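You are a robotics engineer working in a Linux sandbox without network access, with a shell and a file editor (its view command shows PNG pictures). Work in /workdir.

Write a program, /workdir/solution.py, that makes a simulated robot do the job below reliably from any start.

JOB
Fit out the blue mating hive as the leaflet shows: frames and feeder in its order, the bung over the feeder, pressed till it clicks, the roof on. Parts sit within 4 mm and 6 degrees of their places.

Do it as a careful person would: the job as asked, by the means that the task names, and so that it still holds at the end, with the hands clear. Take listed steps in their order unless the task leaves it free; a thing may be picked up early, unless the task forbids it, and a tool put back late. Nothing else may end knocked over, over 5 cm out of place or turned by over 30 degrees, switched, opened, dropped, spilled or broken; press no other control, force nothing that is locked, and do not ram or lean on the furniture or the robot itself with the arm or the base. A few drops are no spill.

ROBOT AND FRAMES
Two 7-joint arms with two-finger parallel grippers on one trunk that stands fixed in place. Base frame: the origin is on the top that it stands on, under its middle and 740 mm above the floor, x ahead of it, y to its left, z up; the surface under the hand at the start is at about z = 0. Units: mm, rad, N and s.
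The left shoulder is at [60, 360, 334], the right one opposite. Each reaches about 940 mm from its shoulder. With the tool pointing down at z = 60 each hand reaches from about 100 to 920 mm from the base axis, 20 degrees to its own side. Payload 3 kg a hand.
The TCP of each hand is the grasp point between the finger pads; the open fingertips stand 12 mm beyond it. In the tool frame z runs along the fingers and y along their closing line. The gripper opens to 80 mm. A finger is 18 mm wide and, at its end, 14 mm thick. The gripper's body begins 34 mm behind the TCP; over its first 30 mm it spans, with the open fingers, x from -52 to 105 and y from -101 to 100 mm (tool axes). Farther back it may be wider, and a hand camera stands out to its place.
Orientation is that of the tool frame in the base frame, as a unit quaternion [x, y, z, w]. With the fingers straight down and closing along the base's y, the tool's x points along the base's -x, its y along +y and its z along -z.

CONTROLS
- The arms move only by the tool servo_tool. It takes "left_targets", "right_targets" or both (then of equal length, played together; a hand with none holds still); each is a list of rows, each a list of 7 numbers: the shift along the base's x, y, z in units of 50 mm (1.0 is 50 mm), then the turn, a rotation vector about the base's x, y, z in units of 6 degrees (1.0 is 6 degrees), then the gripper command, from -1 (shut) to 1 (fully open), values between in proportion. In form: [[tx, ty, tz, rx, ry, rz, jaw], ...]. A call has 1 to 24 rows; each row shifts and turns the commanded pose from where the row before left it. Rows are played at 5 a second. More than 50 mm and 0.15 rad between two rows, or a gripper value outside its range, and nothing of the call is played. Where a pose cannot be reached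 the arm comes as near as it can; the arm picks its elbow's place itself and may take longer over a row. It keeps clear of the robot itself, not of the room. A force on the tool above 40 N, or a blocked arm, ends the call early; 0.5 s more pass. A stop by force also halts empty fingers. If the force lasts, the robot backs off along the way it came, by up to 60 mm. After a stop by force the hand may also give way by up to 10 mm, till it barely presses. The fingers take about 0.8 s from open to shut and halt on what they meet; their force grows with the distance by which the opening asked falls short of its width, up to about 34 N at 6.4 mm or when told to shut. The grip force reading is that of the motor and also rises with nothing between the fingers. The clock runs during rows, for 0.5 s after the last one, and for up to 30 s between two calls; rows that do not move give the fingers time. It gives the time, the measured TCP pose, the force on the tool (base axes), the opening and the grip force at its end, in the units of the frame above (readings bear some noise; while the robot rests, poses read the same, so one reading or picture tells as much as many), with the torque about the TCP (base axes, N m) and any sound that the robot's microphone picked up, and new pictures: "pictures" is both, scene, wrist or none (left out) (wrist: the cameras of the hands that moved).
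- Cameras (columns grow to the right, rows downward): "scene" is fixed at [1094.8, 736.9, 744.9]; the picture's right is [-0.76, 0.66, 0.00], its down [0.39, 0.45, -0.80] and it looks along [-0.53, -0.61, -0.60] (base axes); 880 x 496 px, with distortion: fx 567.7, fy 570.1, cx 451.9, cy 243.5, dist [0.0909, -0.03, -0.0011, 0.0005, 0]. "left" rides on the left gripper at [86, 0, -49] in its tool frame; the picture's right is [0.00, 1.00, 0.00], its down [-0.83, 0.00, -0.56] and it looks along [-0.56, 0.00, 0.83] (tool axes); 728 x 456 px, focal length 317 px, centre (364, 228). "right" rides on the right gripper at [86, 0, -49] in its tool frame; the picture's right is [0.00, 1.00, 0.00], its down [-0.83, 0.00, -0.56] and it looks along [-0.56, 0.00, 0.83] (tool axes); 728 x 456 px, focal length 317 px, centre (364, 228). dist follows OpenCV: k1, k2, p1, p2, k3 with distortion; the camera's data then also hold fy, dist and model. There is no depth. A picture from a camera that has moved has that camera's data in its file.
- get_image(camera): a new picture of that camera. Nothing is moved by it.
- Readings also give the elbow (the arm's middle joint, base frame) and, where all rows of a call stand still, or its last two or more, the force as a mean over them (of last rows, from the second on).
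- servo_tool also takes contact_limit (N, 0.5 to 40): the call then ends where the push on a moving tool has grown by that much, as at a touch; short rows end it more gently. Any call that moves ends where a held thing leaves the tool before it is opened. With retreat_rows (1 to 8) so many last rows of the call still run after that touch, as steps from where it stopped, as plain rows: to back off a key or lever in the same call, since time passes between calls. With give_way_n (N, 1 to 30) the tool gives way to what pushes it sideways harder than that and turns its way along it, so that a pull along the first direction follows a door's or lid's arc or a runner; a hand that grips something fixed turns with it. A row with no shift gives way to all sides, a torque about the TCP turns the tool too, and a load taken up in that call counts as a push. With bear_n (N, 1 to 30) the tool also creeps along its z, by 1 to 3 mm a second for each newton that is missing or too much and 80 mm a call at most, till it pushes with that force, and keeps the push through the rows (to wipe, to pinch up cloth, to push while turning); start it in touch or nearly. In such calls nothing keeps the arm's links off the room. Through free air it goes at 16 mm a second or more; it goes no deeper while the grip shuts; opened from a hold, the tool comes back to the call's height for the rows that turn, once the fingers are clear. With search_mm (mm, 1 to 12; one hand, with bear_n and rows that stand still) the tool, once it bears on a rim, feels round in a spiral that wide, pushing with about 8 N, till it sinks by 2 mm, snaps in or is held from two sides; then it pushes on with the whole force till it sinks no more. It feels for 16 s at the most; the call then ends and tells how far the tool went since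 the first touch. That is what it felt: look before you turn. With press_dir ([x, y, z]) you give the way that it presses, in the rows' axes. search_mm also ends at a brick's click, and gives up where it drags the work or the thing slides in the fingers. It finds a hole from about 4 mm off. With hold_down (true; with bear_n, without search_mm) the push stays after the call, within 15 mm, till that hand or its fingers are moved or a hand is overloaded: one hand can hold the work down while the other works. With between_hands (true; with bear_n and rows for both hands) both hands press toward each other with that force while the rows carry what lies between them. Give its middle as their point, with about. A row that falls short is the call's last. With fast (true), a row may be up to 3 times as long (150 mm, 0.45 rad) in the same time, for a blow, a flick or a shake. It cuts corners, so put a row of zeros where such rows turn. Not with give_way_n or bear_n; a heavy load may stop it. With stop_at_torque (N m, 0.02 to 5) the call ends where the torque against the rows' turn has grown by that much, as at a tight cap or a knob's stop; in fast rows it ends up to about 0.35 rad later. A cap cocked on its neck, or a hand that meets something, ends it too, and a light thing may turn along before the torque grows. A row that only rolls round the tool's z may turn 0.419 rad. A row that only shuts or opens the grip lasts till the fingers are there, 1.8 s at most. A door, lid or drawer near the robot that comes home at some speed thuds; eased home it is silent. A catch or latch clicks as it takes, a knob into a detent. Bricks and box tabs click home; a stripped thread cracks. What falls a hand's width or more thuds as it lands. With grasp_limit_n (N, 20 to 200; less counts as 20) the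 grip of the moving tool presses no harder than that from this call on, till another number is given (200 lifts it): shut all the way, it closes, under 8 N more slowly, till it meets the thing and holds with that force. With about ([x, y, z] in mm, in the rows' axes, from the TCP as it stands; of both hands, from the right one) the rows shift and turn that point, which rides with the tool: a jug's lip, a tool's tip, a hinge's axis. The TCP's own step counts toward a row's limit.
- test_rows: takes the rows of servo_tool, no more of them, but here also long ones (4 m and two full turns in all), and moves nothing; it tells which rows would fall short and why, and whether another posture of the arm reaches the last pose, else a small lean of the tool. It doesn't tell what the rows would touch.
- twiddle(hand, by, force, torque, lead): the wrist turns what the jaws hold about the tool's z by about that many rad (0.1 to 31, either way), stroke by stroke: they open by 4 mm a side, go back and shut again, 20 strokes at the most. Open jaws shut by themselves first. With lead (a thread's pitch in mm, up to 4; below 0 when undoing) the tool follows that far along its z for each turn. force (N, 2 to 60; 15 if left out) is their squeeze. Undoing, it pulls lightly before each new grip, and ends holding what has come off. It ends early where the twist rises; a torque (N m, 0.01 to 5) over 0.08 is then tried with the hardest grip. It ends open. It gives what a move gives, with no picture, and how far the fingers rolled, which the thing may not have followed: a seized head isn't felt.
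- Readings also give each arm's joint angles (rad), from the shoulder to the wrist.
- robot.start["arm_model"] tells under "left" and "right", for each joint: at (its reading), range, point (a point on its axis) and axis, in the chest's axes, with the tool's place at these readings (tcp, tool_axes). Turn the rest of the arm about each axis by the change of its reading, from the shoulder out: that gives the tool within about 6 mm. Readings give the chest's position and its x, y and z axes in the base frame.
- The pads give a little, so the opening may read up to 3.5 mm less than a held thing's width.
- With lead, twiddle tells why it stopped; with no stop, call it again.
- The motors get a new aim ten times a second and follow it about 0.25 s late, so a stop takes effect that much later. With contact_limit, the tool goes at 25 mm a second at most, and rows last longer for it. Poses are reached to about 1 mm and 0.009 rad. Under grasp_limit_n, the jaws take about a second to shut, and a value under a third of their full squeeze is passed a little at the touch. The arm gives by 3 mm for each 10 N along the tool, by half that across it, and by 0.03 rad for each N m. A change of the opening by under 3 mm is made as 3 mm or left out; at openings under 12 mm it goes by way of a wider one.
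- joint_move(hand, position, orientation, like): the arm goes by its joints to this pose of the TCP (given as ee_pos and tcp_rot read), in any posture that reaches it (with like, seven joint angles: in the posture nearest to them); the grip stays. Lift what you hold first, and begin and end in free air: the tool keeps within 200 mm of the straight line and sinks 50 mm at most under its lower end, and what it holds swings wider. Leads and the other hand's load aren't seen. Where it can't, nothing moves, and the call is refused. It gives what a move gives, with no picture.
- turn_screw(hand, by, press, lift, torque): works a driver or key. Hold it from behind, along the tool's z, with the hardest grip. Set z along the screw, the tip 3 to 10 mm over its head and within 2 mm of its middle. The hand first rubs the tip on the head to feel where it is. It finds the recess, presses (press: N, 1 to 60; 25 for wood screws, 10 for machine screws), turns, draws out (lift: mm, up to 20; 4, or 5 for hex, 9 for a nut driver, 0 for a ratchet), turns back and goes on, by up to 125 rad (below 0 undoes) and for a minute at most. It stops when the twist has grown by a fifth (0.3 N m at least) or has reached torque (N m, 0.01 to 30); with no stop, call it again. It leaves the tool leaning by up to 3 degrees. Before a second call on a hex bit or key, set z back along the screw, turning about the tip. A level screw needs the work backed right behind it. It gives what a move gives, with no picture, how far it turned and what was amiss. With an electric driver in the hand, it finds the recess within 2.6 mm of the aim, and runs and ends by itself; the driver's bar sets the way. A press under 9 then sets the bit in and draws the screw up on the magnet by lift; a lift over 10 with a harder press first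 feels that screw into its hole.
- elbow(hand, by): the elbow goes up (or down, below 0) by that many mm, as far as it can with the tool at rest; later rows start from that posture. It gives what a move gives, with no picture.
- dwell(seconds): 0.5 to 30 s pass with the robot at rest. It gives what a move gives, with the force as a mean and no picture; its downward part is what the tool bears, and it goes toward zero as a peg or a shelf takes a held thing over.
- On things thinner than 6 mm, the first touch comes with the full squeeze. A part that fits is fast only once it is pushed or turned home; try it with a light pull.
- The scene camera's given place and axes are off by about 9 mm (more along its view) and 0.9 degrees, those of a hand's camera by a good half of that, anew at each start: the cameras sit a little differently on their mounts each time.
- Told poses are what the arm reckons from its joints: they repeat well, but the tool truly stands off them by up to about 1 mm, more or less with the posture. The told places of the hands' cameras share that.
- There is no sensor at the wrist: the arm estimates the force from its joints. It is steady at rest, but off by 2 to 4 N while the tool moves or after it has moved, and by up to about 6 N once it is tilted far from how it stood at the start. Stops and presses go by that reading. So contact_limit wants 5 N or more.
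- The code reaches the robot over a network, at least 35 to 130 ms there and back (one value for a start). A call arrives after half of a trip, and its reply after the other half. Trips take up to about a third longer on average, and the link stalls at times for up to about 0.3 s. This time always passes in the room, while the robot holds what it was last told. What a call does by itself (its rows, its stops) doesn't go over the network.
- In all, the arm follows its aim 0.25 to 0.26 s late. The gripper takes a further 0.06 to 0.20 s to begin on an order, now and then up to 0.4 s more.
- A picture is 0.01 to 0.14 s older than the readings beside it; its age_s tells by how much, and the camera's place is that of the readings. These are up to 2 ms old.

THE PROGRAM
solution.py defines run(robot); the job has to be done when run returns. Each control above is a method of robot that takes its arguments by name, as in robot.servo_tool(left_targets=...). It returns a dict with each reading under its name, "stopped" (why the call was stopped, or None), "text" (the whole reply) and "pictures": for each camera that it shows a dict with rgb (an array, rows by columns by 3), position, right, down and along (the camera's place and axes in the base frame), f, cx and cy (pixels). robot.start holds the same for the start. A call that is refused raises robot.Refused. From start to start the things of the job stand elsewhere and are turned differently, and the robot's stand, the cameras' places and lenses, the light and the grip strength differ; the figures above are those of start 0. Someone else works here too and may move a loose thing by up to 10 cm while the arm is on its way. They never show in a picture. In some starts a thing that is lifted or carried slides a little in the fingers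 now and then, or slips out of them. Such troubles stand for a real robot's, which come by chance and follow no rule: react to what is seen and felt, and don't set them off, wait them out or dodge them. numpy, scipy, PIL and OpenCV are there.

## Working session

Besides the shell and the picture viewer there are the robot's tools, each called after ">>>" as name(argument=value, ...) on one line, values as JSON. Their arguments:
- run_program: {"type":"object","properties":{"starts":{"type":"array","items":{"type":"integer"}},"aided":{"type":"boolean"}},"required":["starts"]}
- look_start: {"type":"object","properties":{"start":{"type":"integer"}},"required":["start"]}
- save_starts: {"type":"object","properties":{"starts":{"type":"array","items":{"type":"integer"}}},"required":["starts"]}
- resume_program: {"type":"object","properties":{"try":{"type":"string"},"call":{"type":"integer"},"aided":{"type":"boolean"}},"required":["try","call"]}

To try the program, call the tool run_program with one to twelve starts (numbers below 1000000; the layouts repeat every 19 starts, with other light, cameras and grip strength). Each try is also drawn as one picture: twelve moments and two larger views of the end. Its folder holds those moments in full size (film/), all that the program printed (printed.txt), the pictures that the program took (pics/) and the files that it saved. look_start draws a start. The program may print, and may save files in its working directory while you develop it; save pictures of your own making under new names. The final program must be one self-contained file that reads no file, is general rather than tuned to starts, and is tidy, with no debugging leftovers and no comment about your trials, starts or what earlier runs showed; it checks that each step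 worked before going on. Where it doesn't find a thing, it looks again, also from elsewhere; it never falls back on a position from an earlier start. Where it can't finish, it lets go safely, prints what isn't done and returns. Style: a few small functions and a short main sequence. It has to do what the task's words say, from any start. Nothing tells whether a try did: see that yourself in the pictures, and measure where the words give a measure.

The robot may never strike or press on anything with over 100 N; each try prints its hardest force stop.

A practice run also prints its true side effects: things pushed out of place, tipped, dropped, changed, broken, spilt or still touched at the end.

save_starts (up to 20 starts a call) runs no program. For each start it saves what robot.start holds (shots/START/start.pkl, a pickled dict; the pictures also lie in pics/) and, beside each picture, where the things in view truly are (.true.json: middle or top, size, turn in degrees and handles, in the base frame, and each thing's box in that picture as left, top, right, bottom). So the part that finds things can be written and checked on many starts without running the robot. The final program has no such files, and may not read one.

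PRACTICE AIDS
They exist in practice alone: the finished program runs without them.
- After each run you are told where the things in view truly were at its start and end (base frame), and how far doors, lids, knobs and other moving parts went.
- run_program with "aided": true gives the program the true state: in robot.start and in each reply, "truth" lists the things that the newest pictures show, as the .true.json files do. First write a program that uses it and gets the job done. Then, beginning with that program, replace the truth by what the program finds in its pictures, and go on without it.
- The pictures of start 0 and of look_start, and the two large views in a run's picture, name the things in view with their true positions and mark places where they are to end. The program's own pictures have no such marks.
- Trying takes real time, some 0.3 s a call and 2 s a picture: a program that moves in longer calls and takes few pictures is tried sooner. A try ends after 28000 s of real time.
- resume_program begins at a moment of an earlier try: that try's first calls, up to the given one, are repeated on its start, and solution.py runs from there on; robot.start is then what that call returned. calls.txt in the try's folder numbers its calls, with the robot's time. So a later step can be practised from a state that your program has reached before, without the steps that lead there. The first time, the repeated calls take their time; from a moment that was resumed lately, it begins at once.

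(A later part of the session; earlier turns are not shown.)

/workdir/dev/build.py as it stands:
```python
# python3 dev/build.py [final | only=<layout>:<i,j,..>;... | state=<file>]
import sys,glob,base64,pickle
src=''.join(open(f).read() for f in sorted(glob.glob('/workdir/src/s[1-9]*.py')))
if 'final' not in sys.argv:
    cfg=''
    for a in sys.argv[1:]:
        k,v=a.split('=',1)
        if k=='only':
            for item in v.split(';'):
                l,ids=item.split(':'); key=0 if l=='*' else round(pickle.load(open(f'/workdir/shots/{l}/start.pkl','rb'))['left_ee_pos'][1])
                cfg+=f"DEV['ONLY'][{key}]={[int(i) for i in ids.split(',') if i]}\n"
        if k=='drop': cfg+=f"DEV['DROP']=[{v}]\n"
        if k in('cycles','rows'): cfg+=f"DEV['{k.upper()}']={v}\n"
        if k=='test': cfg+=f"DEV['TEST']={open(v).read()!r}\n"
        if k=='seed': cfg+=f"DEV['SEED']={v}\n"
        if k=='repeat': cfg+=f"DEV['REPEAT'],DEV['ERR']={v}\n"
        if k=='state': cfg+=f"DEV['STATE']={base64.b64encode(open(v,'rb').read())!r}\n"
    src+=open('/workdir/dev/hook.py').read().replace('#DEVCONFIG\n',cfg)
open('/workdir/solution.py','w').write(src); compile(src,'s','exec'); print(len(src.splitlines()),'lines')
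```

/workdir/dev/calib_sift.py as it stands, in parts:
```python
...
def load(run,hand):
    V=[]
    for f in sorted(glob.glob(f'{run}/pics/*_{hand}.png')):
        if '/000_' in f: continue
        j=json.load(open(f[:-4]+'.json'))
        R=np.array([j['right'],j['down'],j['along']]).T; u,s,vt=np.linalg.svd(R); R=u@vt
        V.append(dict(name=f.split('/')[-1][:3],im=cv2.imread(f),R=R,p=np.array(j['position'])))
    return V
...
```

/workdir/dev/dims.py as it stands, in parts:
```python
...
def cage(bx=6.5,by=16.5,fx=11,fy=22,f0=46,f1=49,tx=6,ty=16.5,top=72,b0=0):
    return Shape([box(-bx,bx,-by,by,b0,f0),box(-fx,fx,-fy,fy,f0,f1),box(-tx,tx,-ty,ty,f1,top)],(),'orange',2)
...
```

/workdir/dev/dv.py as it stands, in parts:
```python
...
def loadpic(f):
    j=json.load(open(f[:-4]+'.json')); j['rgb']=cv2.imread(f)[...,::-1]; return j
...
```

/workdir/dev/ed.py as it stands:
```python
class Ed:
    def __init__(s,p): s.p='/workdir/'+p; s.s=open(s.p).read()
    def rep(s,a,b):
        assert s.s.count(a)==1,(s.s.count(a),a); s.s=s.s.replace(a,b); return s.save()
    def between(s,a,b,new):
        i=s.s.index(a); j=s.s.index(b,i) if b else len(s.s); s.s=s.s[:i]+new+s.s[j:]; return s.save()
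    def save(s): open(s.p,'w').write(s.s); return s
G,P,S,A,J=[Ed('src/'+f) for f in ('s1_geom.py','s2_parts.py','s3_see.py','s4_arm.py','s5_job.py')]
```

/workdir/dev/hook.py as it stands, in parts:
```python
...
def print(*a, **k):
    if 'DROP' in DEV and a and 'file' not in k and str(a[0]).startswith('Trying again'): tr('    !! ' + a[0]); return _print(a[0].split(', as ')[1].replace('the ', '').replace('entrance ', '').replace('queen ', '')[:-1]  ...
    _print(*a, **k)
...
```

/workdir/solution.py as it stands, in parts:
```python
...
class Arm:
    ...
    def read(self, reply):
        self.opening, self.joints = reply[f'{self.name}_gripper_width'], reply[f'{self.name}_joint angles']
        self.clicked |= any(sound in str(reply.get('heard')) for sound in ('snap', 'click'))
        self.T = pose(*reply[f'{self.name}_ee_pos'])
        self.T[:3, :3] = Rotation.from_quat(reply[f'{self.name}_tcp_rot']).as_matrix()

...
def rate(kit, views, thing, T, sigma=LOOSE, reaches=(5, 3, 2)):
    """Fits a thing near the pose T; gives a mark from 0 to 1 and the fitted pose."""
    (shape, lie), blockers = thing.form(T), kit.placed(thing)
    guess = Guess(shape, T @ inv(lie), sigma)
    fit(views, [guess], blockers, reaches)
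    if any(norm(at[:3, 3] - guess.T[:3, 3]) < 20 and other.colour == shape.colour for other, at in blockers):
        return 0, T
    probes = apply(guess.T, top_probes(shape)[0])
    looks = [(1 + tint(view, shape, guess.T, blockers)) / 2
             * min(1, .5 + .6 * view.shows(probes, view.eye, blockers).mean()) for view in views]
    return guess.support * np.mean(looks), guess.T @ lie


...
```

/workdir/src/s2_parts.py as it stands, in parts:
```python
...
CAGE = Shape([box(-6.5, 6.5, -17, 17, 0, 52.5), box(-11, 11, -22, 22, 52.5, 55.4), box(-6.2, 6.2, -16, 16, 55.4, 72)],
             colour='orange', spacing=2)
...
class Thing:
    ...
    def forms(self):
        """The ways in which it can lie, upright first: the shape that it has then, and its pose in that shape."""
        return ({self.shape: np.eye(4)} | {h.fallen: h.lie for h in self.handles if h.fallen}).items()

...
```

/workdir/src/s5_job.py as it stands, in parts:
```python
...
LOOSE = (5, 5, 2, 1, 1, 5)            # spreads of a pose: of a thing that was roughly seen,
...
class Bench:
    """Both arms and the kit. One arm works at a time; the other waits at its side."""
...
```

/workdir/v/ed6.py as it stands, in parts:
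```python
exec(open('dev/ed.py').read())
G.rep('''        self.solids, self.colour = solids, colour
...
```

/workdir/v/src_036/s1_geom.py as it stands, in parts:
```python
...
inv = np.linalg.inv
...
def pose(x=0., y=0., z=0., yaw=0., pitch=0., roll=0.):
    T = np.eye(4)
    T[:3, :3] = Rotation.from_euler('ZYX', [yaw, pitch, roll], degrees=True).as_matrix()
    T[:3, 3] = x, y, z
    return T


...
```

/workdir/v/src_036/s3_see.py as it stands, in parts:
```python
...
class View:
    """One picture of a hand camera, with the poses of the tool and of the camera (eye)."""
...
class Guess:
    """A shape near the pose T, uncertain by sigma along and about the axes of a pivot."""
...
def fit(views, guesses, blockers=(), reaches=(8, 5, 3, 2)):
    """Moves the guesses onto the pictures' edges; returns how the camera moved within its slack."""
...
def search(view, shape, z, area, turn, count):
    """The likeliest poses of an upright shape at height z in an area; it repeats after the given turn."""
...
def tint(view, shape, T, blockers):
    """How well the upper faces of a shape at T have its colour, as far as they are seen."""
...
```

```bash
cd /workdir; export OMP_NUM_THREADS=1; cat > /tmp/e.py <<'EOF'
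exec(open('dev/ed.py').read())
J.rep("""    return guess.support * np.mean(looks), guess.T @ lie
""","""    sharp = min(1, guess.clarity / .3) if thing is kit.cage else 1    # faint edges on wood can pass for the cage
    return guess.support * np.mean(looks) * sharp, guess.T @ lie
""")
EOF
python3 /tmp/e.py; python3 dev/build.py final; wc -l solution.py; awk 'length>120' solution.py; diff solution.py runs/036_start241/solution.py; cat v/t117.py; grep -n "clarity" solution.py
```

```text
1467 lines
1467 solution.py
870,871c870
<     sharp = min(1, guess.clarity / .3) if thing is kit.cage else 1    # faint edges on wood can pass for the cage
<     return guess.support * np.mean(looks) * sharp, guess.T @ lie
---
>     return guess.support * np.mean(looks), guess.T @ lie
878,880d876
<     if thing is kit.cage:    # wood and comb look much like it, so only its slot in the stand and free places count
<         found = search(view, CAGE, thing.floor, view.area, thing.turn, 40)
<         return [kit.stand.T @ pose(40, 0, 14, 90), *(T for T in found if kit.room(T[None, :3, 3], thing) > 14)]
920d915
<     found += candidates(kit, view, part) if part.peg else []
1022c1017
<     for thing in (kit.stand, kit.frames[-1], kit.roof, *kit.parts):
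---
>     for thing in (kit.stand, kit.frames[-1], *kit.parts):
import sys; args=sys.argv[1:]
exec(open('/workdir/v/reach.py').read().split("class Found")[0])
def replay(run):
    fs=[f for f in sorted(glob.glob(f'runs/{run}/pics/*.png')) if '/000_' not in f]
    bench=Bench(SimpleNamespace(start=pickle.load(open('/workdir/shots/0/start.pkl','rb'))))
    def look(s):
        f=fs.pop(0); assert s.name in f,(f,s.name); j=loadpic(f); told=pose(*j['position']); told[:3,:3]=Rotation.from_matrix(np.array([j['right'],j['down'],j['along']]).T).as_matrix()
        s.T=told@inv(s.mount0); v=View(j,s.T,s.mount,80,s.slack); v.f=f; seen.append(v); return v
    for a in bench.arms: a.mount0=a.mount
    Arm.look=look; Arm.travel=lambda *a:None; Bench.send=lambda *a:None
    return bench,fs
seen=[]
def P6(T): return np.r_[T[:3,3],Rotation.from_matrix(T[:3,:3]).as_euler('ZYX',degrees=True)].round(1)
if __name__=='__main__':
    bench,fs=replay(args[0]); _spot=spot
    def spot(kit,views,thing):
        m,T=_spot(kit,views,thing); print('  spot',thing.name,[v.f[-13:-4] for v in views],round(m,2),P6(T)); return m,T
    survey(bench); kit=bench.kit
    for a in bench.arms: print(a.name,untwist(inv(a.mount0)@a.mount))
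    true=pose(641,-244,10,-159)
    for v in seen:
        if v.slack[0]<1: print(v.f[-13:-4],'true',[round(x,2) if np.isscalar(x) else P6(x) for x in rate(kit,[v],kit.cage,true)],'tint',round(tint(v,CAGE,true,kit.placed(kit.cage)),2))
    pickle.dump(([(a.mount0,a.mount) for a in bench.arms],[t.local for t in kit.things]),open('v/r226.pkl','wb'))
    v=seen[0]; cv2.imwrite('v/a.png',draw(v,[(CAGE,kit.cage.T),(CAGE,true)],False,2,r=.7))
562:    def clarity(self):
870:    sharp = min(1, guess.clarity / .3) if thing is kit.cage else 1    # faint edges on wood can pass for the cage
967:        fits.append((guess.support + guess.clarity - np.hypot(x, y) / 70, guess))
1204:        fits.append((guess.support + 2 * guess.clarity - abs(ahead) / 100, guess.T))
1309:        guesses.append((own.support + own.clarity - distance / 100, (own, host)))
```

```bash
cd /workdir; cat v/t91.py; ls runs | grep '^036'; ls v/*.py | tail -30; nproc
```

```text
exec(open('/workdir/dev/dv.py').read())
ims=[]
for run in sorted(glob.glob(f'runs/{sys.argv[1]}_start*')):
    fs=[f for f in sorted(glob.glob(f'{run}/pics/*.png')) if 'scene' not in f]
    rgbs={f:cv2.imread(f) for f in fs[-45:]}
    # last picture with much yellow and green: the frames before the crown board
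    def amount(f,c): return likeness(rgbs[f][::4,::4,::-1].astype(np.float32),c).mean()
    k=max(i for i,f in enumerate(fs) if f in rgbs and amount(f,'green')>.012 and amount(f,'yellow')>.02 and amount(f,'blue')>.03)
    # first picture from high up after the cage: the hive before the roof
    later=[f for f in fs[k+10:] if json.load(open(f[:-4]+'.json'))['position'][2]>330]
    for f in (fs[k],later[0] if later else fs[-5]):
        im=cv2.resize(cv2.imread(f),None,fx=.5,fy=.5,interpolation=cv2.INTER_AREA)
        cv2.putText(im,f'{run.split("start")[1]} {f.split("/")[-1][:-4]} ({fs.index(f)-len(fs)})',(3,14),0,.5,(0,255,0),1)
        ims.append(im)
cv2.imwrite('v/a.png',flow(ims,1500))
036_start226
036_start241
036_start242
036_start243
036_start244
036_start245
036_start246
036_start247
036_start248
036_start249
036_start250
036_start252
v/t75.py
v/t76.py
v/t77.py
v/t78.py
v/t79.py
v/t8.py
v/t80.py
v/t81.py
v/t82.py
v/t83.py
v/t84.py
v/t85.py
v/t86.py
v/t87.py
v/t88.py
v/t89.py
v/t9.py
v/t90.py
v/t91.py
v/t92.py
v/t93.py
v/t94.py
v/t95.py
v/t96.py
v/t97.py
v/t98.py
v/t99.py
v/tab.py
v/test_body.py
v/test_tight.py
2
```

```bash
cd /workdir; export OMP_NUM_THREADS=1; sed -n 545,570p solution.py; (timeout 200 python3 v/t117.py 036_start226 2>&1 | tail -30)
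```

```text
    T: np.ndarray
    sigma: tuple
    pivot: np.ndarray = None
    found: int = 0
    sought: int = 0
    score: float = 0

    def moved(self, step):
        pivot = self.T if self.pivot is None else self.pivot
        return pivot @ twist(step) @ inv(pivot) @ self.T

    @property
    def support(self):
        """The share of its edges that were found."""
        return self.found / (self.sought + 5)

    @property
    def clarity(self):
        """How plainly its edges show, by their contrast and colour."""
        return self.score / (self.sought + 5)


def fit(views, guesses, blockers=(), reaches=(8, 5, 3, 2)):
    """Moves the guesses onto the pictures' edges; returns how the camera moved within its slack."""
    spreads = [np.repeat(views[0].slack, 3)] + [np.repeat((.3, .06), 3) / (1 if len(views) > 1 else 100)] * len(views)
    sigma = np.concatenate(spreads + [g.sigma for g in guesses])
  spot crown board ['002_right', '/005_left'] 0.96 [604.3 401.    9.6  78.1  -0.5  -0.2]
  spot queen cage ['002_right', '/005_left'] 0.59 [ 642.3 -243.1   10.6   21.6   -0.5    0.5]
  spot queen cage ['038_right'] 0.42 [ 624.2 -259.9   10.8  104.5   -0.5    0. ]
  spot queen cage ['/046_left'] 0.09 [537.  544.7  11.    1.    0.1   0.1]
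  spot queen cage ['/049_left'] 0.03 [660.5  93.7  10.6 177.8   0.    0.2]
  spot queen cage ['067_right'] 0.05 [731.6 -45.4  11.7 142.7   0.4  -0.1]
  spot queen cage ['/082_left'] 0.16 [362.6 250.1  11.1  86.7   0.3  -0.2]
Traceback (most recent call last):
  File "/workdir/v/t117.py", line 18, in <module>
    survey(bench); kit=bench.kit
    ~~~~~~^^^^^^^
  File "/workdir/src/s5_job.py", line 218, in survey
    find(bench, thing, views)
    ~~~~^^^^^^^^^^^^^^^^^^^^^
  File "/workdir/src/s5_job.py", line 99, in find
    for views in chain([views], ([bench.look_down(*place)] for place in LOOKOUTS)):
                 ~~~~~^^^^^^^^^^^^^^^^^^^^^^^^^^^^^^^^^^^^^^^^^^^^^^^^^^^^^^^^^^^^
  File "/workdir/src/s5_job.py", line 99, in <genexpr>
    for views in chain([views], ([bench.look_down(*place)] for place in LOOKOUTS)):
                                  ~~~~~~~~~~~~~~~^^^^^^^^
  File "/workdir/src/s5_job.py", line 47, in look_down
    return self.look(arm, [arm.aimed((x, y, 0), distance, yaw, lean) for lean, yaw in angles])
           ~~~~~~~~~^^^^^^^^^^^^^^^^^^^^^^^^^^^^^^^^^^^^^^^^^^^^^^^^^^^^^^^^^^^^^^^^^^^^^^^^^^
  File "/workdir/src/s5_job.py", line 41, in look
    return arm.look()
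           ~~~~~~~~^^
  File "/workdir/v/t117.py", line 7, in look
    f=fs.pop(0); assert s.name in f,(f,s.name); j=loadpic(f); told=pose(*j['position']); told[:3,:3]=Rotation.from_matrix(np.array([j['right'],j['down'],j['along']]).T).as_matrix()
                        ^^^^^^^^^^^
AssertionError: ('runs/036_start226/pics/089_right.png', 'left')
```

```bash
cd /workdir; ls -t runs | head -30; ls -t v/*.py | head -8; cat $(ls -t v/*.py | head -1)
```

```text
036_start226
036_start244
036_start243
036_start245
036_start247
036_start242
036_start246
036_start252
036_start249
036_start241
036_start250
036_start248
035_start207
034_start207
033_start227
033_start226
033_start233
033_start224
033_start229
033_start225
033_start232
033_start240
033_start234
033_start228
033_start230
033_start231
032_start221
032_start219
032_start217
032_start220
v/t124.py
v/t123.py
v/t122.py
v/t121.py
v/t120.py
v/t119.py
v/t118.py
v/t117.py
import numpy as np,glob,pickle,cv2
F=np.vstack([pickle.load(open(f,'rb')) for f in glob.glob('v/feat*.pkl')]); np.set_printoptions(suppress=True,linewidth=200,precision=2)
tr=(F[:,3]<8)&(F[:,4]<12); fa=F[:,3]>20
print('start run view dist dyaw mark support clarity tint shown sought x y'); 
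T=F[tr]; keys=sorted({tuple(r[:3]) for r in T}); Tb=np.array([max((r for r in T if tuple(r[:3])==k),key=lambda r:r[5]) for k in keys])
print('true, lowest clarity'); print(Tb[np.argsort(Tb[:,7])][:16]); print('clarity pct',np.percentile(Tb[:,7],[25,50,75]),'sought',np.percentile(Tb[:,10],[0,10,50]))
N=F[fa&(F[:,5]>.5)]; print('false',len(N),'highest clarity'); print(N[np.argsort(-N[:,7])][:16]); print('highest mark'); print(N[np.argsort(-N[:,5])][:12])
print('=====')
Tb=Tb[Tb[:,5]>.3]; print(Tb[np.argsort(Tb[:,7])][:14]); print(np.percentile(Tb[:,7],[10,25,50,75]),len(Tb))
for name,fn in (('none',lambda c:1+0*c),('c/.3',lambda c:np.minimum(1,c/.3)),('c/.36',lambda c:np.minimum(1,c/.36)),('.4+1.8c',lambda c:np.minimum(1,.4+1.8*c))):
    m=F[:,5]*fn(F[:,7]); wins=lose=miss=0; L=[]
    for k in sorted({tuple(r[:3]) for r in F if r[2]==0}):
        s=(F[:,:3]==k).all(1); a=m[s&(F[:,3]<20)].max(initial=0); b=m[s&fa].max(initial=0)
        if a>b and a>.45: wins+=1
        else: L.append((int(k[0]),round(float(a),2),round(float(b),2)))
    print(name,'overview wins',wins,L,'max false %.2f'%m[fa].max())
```

```bash
cd /workdir; grep -l "cage" runs/0[2-3]*/printed.txt | while read f; do echo "$f: $(grep cage $f | tr '\n' '|')"; done; ls v/t11[0-9].py v/t12*.py; head -c 1500 v/t112.py
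```

```text
runs/020_start86/printed.txt: 4@399 Stopped, as the brown frame cannot be taken. Not fitted: brown frame, yellow frame, yellow frame, feeder, crown board, queen cage, bung, roof|
runs/024_start116/printed.txt: 0@303 1@342 2@368 3@393 4@422 5@447 6@477 7@501 8@529 Trying again, as the queen cage slipped out.|Trying again, as something is in the way of the queen cage.|Trying again, as something is in the way of the queen cage.|Trying again, as something is in the way of the queen cage.|9@802 Stopped, as something is in the way of the queen cage. Not fitted: queen cage, bung, roof|
runs/024_start131/printed.txt: 7@789 Stopped, as something is in the way of the feeder. Not fitted: feeder, crown board, queen cage, bung, roof|
runs/026_start15/printed.txt: Stopped, as the entrance block is not to be seen. Not fitted: floor slide, entrance block, yellow frame, brown frame, brown frame, yellow frame, yellow frame, feeder, crown board, queen cage, bung, roof|
runs/026_start5/printed.txt: Stopped, as the right arm was held up. Not fitted: floor slide, entrance block, yellow frame, brown frame, brown frame, yellow frame, yellow frame, feeder, crown board, queen cage, bung, roof|
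runs/027_start116/printed.txt: Trying again, as something is in the way of the queen cage.|Trying again, as something is in the way of the queen cage.|Trying again, as something is in the way of the queen cage.|9@796 Stopped, as something is in the way of the queen cage. Not fitted: queen cage, bung, roof|
runs/029_start138/printed.txt: 4@411 Stopped, as the left arm was held up. Not fitted: brown frame, yellow frame, yellow frame, feeder, crown board, queen cage, bung, roof|
runs/033_start226/printed.txt: Trying again, as the queen cage slipped out.|Trying again, as the queen cage cannot be taken.|Trying again, as the queen cage cannot be taken.|Trying again, as the queen cage cannot be taken.|Stopped, as the queen cage cannot be taken. Not fitted: queen cage, bung, roof|
runs/035_start207/printed.txt: setback the fingers missed the queen cage|setback the queen cage cannot be taken|
runs/036_start226/printed.txt: Trying again, as the queen cage is not to be seen.|Trying again, as the queen cage is not to be seen.|Trying again, as the queen cage is not to be seen.|Stopped, as the queen cage is not to be seen. Not fitted: queen cage, bung, roof|
v/t110.py
v/t111.py
v/t112.py
v/t113.py
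v/t114.py
v/t115.py
v/t116.py
v/t117.py
v/t118.py
v/t119.py
v/t12.py
v/t120.py
v/t121.py
v/t122.py
v/t123.py
v/t124.py
import sys; args=sys.argv[1:]
exec(open('/workdir/v/reach.py').read().split("if __name__")[0])
i=int(args[0]); bad=pickle.load(open(f'v/bad{i}.pkl','rb'))
LE=(0,15,-15,28,-28,45,-45,60,-60)
def feasible(bench,part,h,turns,cants):
    kit=bench.kit
    for d,hold in h.holds():
        for turn,c in product(turns,cants):
            T=levelled(part.T@hold); p=pose(*T[:3,3]); T=p@pose(yaw=turn)@inv(p)@T@canted(c)
            g=replace(h,opening=min(80,h.opening+abs(turn)*.45))
            if hand_room(kit,part,g,T)>(0 if h.fallen else 3):
                for arm in bench.arms:
                    if min(min(arm.ease(U),2*room_about(kit,part,arm.wrist(U))-12) for U in (T,raised(T,60)))>0: return True
    return False
res={}; B={}
for f,j,T in bad:
    bench=B.setdefault(f,None) or restore(f); B[f]=bench; part=bench.kit.parts[i]; part.put(T)
    hs=[h for h in part.handles if (h.fallen or part.shape) is part.form(T)[0]]
    more=[replace(h,leans=LE) for h in hs]
    if i==10 and j==3: more=[replace(h,yaws=range(0,360,30)) for h in more]
    faces=[Handle((0,0,58),32,48,(0,180),LE)] if i==9 and j==0 else []
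    if i==9 and j: faces=[replace(fallen(CAGE,*a),leans=LE) for a in ([(90,84.5,(0,0,12),13),(90,84.5,(0,0,35),13)] if j==1 else [(0,85,(0,0,12),34),(0,85,(0,0,35),34)])]
    levels=[('same',hs,[0],[0]),('leans',more,[0],[0]),('faces',faces,[0],[0]),('turn20',more+faces,[20,-20],[0]),('turn40',more+faces,[40,-40],[0]),('cant',more+faces,[0,20,-20,40,-40],[15,-15])]
    lv=next((
```

```bash
cd /workdir; export OMP_NUM_THREADS=1; ls runs/033_start226 runs/035_start207; ls runs/033_start226/pics | grep png | tail -12; cat v/t120.py | head -40; grep -i -h "cage" runs/033_start226/*.txt runs/024_start116/*.txt | head
```

```text
runs/033_start226:
calls.txt
film
film.png
pics
printed.txt
solution.py

runs/035_start207:
calls.txt
film
film.png
log.pkl
pics
printed.txt
solution.py
state_10_229.pkl
state_11_246.pkl
state_9_209.pkl
trace.txt
279_left.png
286_right.png
288_right.png
295_left.png
301_right.png
303_right.png
310_left.png
316_right.png
318_right.png
325_left.png
331_right.png
333_right.png
import sys; args=sys.argv[1:]
exec(open('/workdir/v/t118.py').read().split("true=pose(647")[0])
for n,true in ((2,(641,-244)),(38,(641,-244)),(366,(647,-249)),(369,(647,-249)),(388,(647,-249)),(391,(647,-249)),(417,(647,-249)),(419,(647,-249))):
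    v=pic(n); t=time.time()
    for area in (v.area,np.reshape((540,-250),(2,1))+(-200,200)):
        c=search(v,CAGE,11,area,180,60); k=[i for i,T in enumerate(c) if norm(T[:2,3]-true)<10]
        print(n,len(c),k,[round(rate(kit,[v],kit.cage,c[i])[0],2) for i in k],end=' | ')
    print('false',sorted([round(rate(kit,[v],kit.cage,T)[0],2) for T in c[:20] if norm(T[:2,3]-true)>20])[-3:],'%.1f s'%(time.time()-t),flush=True)
Trying again, as the queen cage slipped out.
Trying again, as the queen cage cannot be taken.
Trying again, as the queen cage cannot be taken.
Trying again, as the queen cage cannot be taken.
Stopped, as the queen cage cannot be taken. Not fitted: queen cage, bung, roof
0@303 1@342 2@368 3@393 4@422 5@447 6@477 7@501 8@529 Trying again, as the queen cage slipped out.
Trying again, as something is in the way of the queen cage.
Trying again, as something is in the way of the queen cage.
Trying again, as something is in the way of the queen cage.
9@802 Stopped, as something is in the way of the queen cage. Not fitted: queen cage, bung, roof
```

```bash
cd /workdir; export OMP_NUM_THREADS=1; cat v/t118.py; cat > v/t125.py <<'EOF'
import sys; args=sys.argv[1:]
exec(open('/workdir/v/reach.py').read().split("class Found")[0])
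def P6(T): return np.r_[T[:3,3],Rotation.from_matrix(T[:3,:3]).as_euler('ZYX',degrees=True)].round(0)
for run,n in (('033_start226',8),('027_start116',10),('035_start207',0)):
    fs=[f for f in sorted(glob.glob(f'runs/{run}/pics/*.png')) if '/000_' not in f and 'scene' not in f][-n:]
    if not n: fs=fs[:14]
    bench=Bench(SimpleNamespace(start=pickle.load(open('/workdir/shots/0/start.pkl','rb')))); kit=bench.kit
    for f in fs:
        j=loadpic(f); s=bench.arms['right' in f]
        told=pose(*j['position']); told[:3,:3]=Rotation.from_matrix(np.array([j['right'],j['down'],j['along']]).T).as_matrix()
        v=View(j,told@inv(s.mount),s.mount,80,(.5,.15))
        if told[2,3]<200: continue
        out=[]
        for shape,lie in kit.cage.forms():
            for ground in (5,):
                for T in search(v,shape,ground-shape.corners[:,2].min(),v.area,360 if shape is not CAGE else 180,4):
                    g=Guess(shape,T,LOOSE); fit([v],[g],[],(5,3,2)); out.append((round(g.support*(1+tint(v,shape,g.T,[]))/2,2),round(g.clarity,2),P6(g.T@lie).tolist()))
        print(f[5:],sorted(out)[::-1][:2],flush=True)
EOF
timeout 150 python3 v/t125.py
```

```text
import sys; args=sys.argv[1:]
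exec(open('/workdir/v/t117.py').read().split("if __name__=='__main__':\n    bench")[0])
bench,fs=replay('036_start226'); M,L=pickle.load(open('v/r226.pkl','rb')); kit=bench.kit
for a,(m0,m) in zip(bench.arms,M): a.mount,a.slack=m,(.5,.15)
for t,l in zip(kit.things,L): t.put(l)
kit.hive.put(pose(381,-20,0,94))
for p in kit.parts[:9]: p.put(p.outside(p.seat,0),p.host)
def pic(n):
    f=next(f for f in fs if f'/{n:03d}_' in f); fs.insert(0,f); return bench.arms['right' in f].look()
true=pose(647,-249,10,-171); ims=[]
for a,b,place in ((366,369,(540,-250)),(388,391,(400,-250)),(417,419,(540,-250))):
    V=pic(a),pic(b)
    m=sightings(kit,V[0],kit.cage,place); print(a,[(round(k,2),P6(T)[:3]) for k,T in m])
    for v in V:
        pts=apply(true,top_probes(CAGE)[2]); r,g,bl=np.log(v.sample(v.project(pts,v.eye)[None])[0]+6).T
        print('  ',v.f[-13:-4],'true %.2f'%rate(kit,[v],kit.cage,true)[0],'tint %.2f'%tint(v,CAGE,true,kit.placed(kit.cage)),np.percentile(r-g,[10,50,90]),np.percentile(bl-g,[10,50,90]),np.percentile(g,[10,50,90]))
        ims.append(cv2.resize(draw(v,[(CAGE,true),(CAGE,m[0][1])],False,1,r=.5),None,fx=1,fy=1))
    print('   both',round(triangulate(kit,V,kit.cage,[true])[0],2))
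cv2.imwrite('v/a.png',flow(ims[:4],1500))
033_start226/pics/301_right.png [(np.float64(0.38), np.float64(0.13), [514.0, -142.0, 5.0, 54.0, 0.0, 0.0]), (np.float64(0.38), np.float64(0.1), [427.0, -149.0, 22.0, 95.0, -0.0, 85.0])]
033_start226/pics/303_right.png [(np.float64(0.87), np.float64(0.39), [512.0, -144.0, 4.0, 60.0, -1.0, -0.0]), (np.float64(0.47), np.float64(0.15), [625.0, -248.0, 12.0, -180.0, 85.0, 0.0])]
033_start226/pics/310_left.png [(np.float64(0.48), np.float64(0.19), [329.0, 323.0, 22.0, 4.0, -0.0, 84.0]), (np.float64(0.44), np.float64(0.24), [472.0, 308.0, 22.0, -13.0, -0.0, 84.0])]
033_start226/pics/316_right.png [(np.float64(0.83), np.float64(0.24), [513.0, -144.0, 5.0, 61.0, -0.0, -0.0]), (np.float64(0.36), np.float64(0.11), [543.0, -278.0, 22.0, -172.0, 0.0, 84.0])]
033_start226/pics/318_right.png [(np.float64(0.9), np.float64(0.44), [512.0, -144.0, 4.0, 61.0, -1.0, -0.0]), (np.float64(0.48), np.float64(0.16), [625.0, -248.0, 12.0, -180.0, 85.0, 1.0])]
033_start226/pics/325_left.png [(np.float64(0.53), np.float64(0.22), [323.0, 313.0, 22.0, 11.0, 0.0, 84.0]), (np.float64(0.5), np.float64(0.11), [473.0, 297.0, 22.0, -19.0, -0.0, 84.0])]
033_start226/pics/331_right.png [(np.float64(0.84), np.float64(0.21), [512.0, -144.0, 5.0, 61.0, -0.0, -0.0]), (np.float64(0.37), np.float64(0.11), [606.0, -269.0, 11.0, -180.0, 85.0, -0.0])]
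033_start226/pics/333_right.png [(np.float64(0.9), np.float64(0.43), [513.0, -144.0, 4.0, 61.0, -1.0, -0.0]), (np.float64(0.49), np.float64(0.16), [625.0, -248.0, 12.0, -179.0, 85.0, 1.0])]
027_start116/pics/308_right.png [(np.float64(0.67), np.float64(0.37), [672.0, -314.0, 11.0, 96.0, 85.0, -4.0]), (np.float64(0.65), np.float64(0.2), [661.0, -302.0, 5.0, 15.0, 0.0, 0.0])]
027_start116/pics/320_right.png [(np.float64(0.64), np.float64(0.08), [444.0, -70.0, 22.0, -89.0, -0.0, 84.0]), (np.float64(0.62), np.float64(0.11), [394.0, -68.0, 5.0, 86.0, -0.0, 0.0])]
027_start116/pics/322_right.png [(np.float64(0.87), np.float64(0.48), [670.0, -311.0, 12.0, 98.0, 85.0, -1.0]), (np.float64(0.7), np.float64(0.41), [659.0, -287.0, 5.0, 9.0, -0.0, -0.0])]
027_start116/pics/324_right.png [(np.float64(0.68), np.float64(0.2), [660.0, -303.0, 5.0, 13.0, 0.0, -0.0]), (np.float64(0.65), np.float64(0.38), [672.0, -311.0, 11.0, 97.0, 85.0, -2.0])]
027_start116/pics/336_right.png [(np.float64(0.69), np.float64(0.32), [671.0, -308.0, 11.0, 106.0, 85.0, 1.0]), (np.float64(0.61), np.float64(0.08), [445.0, -70.0, 22.0, -89.0, -0.0, 84.0])]
027_start116/pics/338_right.png [(np.float64(0.88), np.float64(0.47), [670.0, -310.0, 12.0, 99.0, 85.0, -1.0]), (np.float64(0.69), np.float64(0.28), [666.0, -259.0, 5.0, 93.0, -0.0, -0.0])]
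027_start116/pics/340_right.png [(np.float64(0.71), np.float64(0.4), [672.0, -315.0, 11.0, 97.0, 85.0, -3.0]), (np.float64(0.71), np.float64(0.21), [660.0, -303.0, 5.0, 14.0, 0.0, 0.0])]
035_start207/pics/257_left.png [(np.float64(0.78), np.float64(0.25), [652.0, -251.0, 5.0, 21.0, -0.0, 0.0]), (np.float64(0.47), np.float64(0.07), [704.0, -272.0, 22.0, -123.0, 0.0, 84.0])]
035_start207/pics/271_left.png [(np.float64(0.8), np.float64(0.47), [601.0, 2.0, 22.0, 150.0, -0.0, 85.0]), (np.float64(0.55), np.float64(0.19), [610.0, 43.0, 5.0, 152.0, -0.0, -0.0])]
035_start207/pics/278_right.png [(np.float64(0.76), np.float64(0.49), [601.0, 9.0, 22.0, 151.0, 0.0, 85.0]), (np.float64(0.46), np.float64(0.13), [614.0, 24.0, 5.0, 157.0, -0.0, -0.0])]
035_start207/pics/296_left.png [(np.float64(0.83), np.float64(0.44), [625.0, -3.0, 22.0, -168.0, -0.0, 85.0]), (np.float64(0.5), np.float64(0.06), [610.0, -4.0, 21.0, -170.0, 0.0, 84.0])]
035_start207/pics/302_right.png [(np.float64(0.83), np.float64(0.46), [624.0, 4.0, 22.0, -169.0, -0.0, 85.0]), (np.float64(0.47), np.float64(0.1), [615.0, 22.0, 5.0, 6.0, -0.0, 0.0])]
035_start207/pics/321_left.png [(np.float64(0.92), np.float64(0.54), [622.0, 34.0, 5.0, 121.0, 0.0, 0.0]), (np.float64(0.41), np.float64(0.2), [615.0, -313.0, 12.0, 179.0, 85.0, 1.0])]
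035_start207/pics/327_right.png [(np.float64(0.73), np.float64(0.43), [619.0, 43.0, 6.0, 121.0, 0.0, 0.0]), (np.float64(0.6), np.float64(0.1), [624.0, 32.0, 5.0, 122.0, -0.0, 0.0])]
035_start207/pics/346_left.png [(np.float64(0.89), np.float64(0.63), [589.0, -40.0, 10.0, -26.0, 85.0, 2.0]), (np.float64(0.47), np.float64(0.22), [581.0, -30.0, 22.0, 61.0, 0.0, 85.0])]
035_start207/pics/352_right.png [(np.float64(0.67), np.float64(0.41), [588.0, -34.0, 12.0, -29.0, 85.0, -0.0]), (np.float64(0.59), np.float64(0.32), [590.0, -32.0, 21.0, 62.0, 0.0, 84.0])]
```

```bash
cd /workdir; mkdir -p v/src_037; cp src/* v/src_037/ 2>/dev/null; cp solution.py v/solution_037.py; python3 -c "import solution; print('ok')"; python3 -m pyflakes solution.py 2>&1 | head
```

```text
ok
python3.13: No module named pyflakes
```

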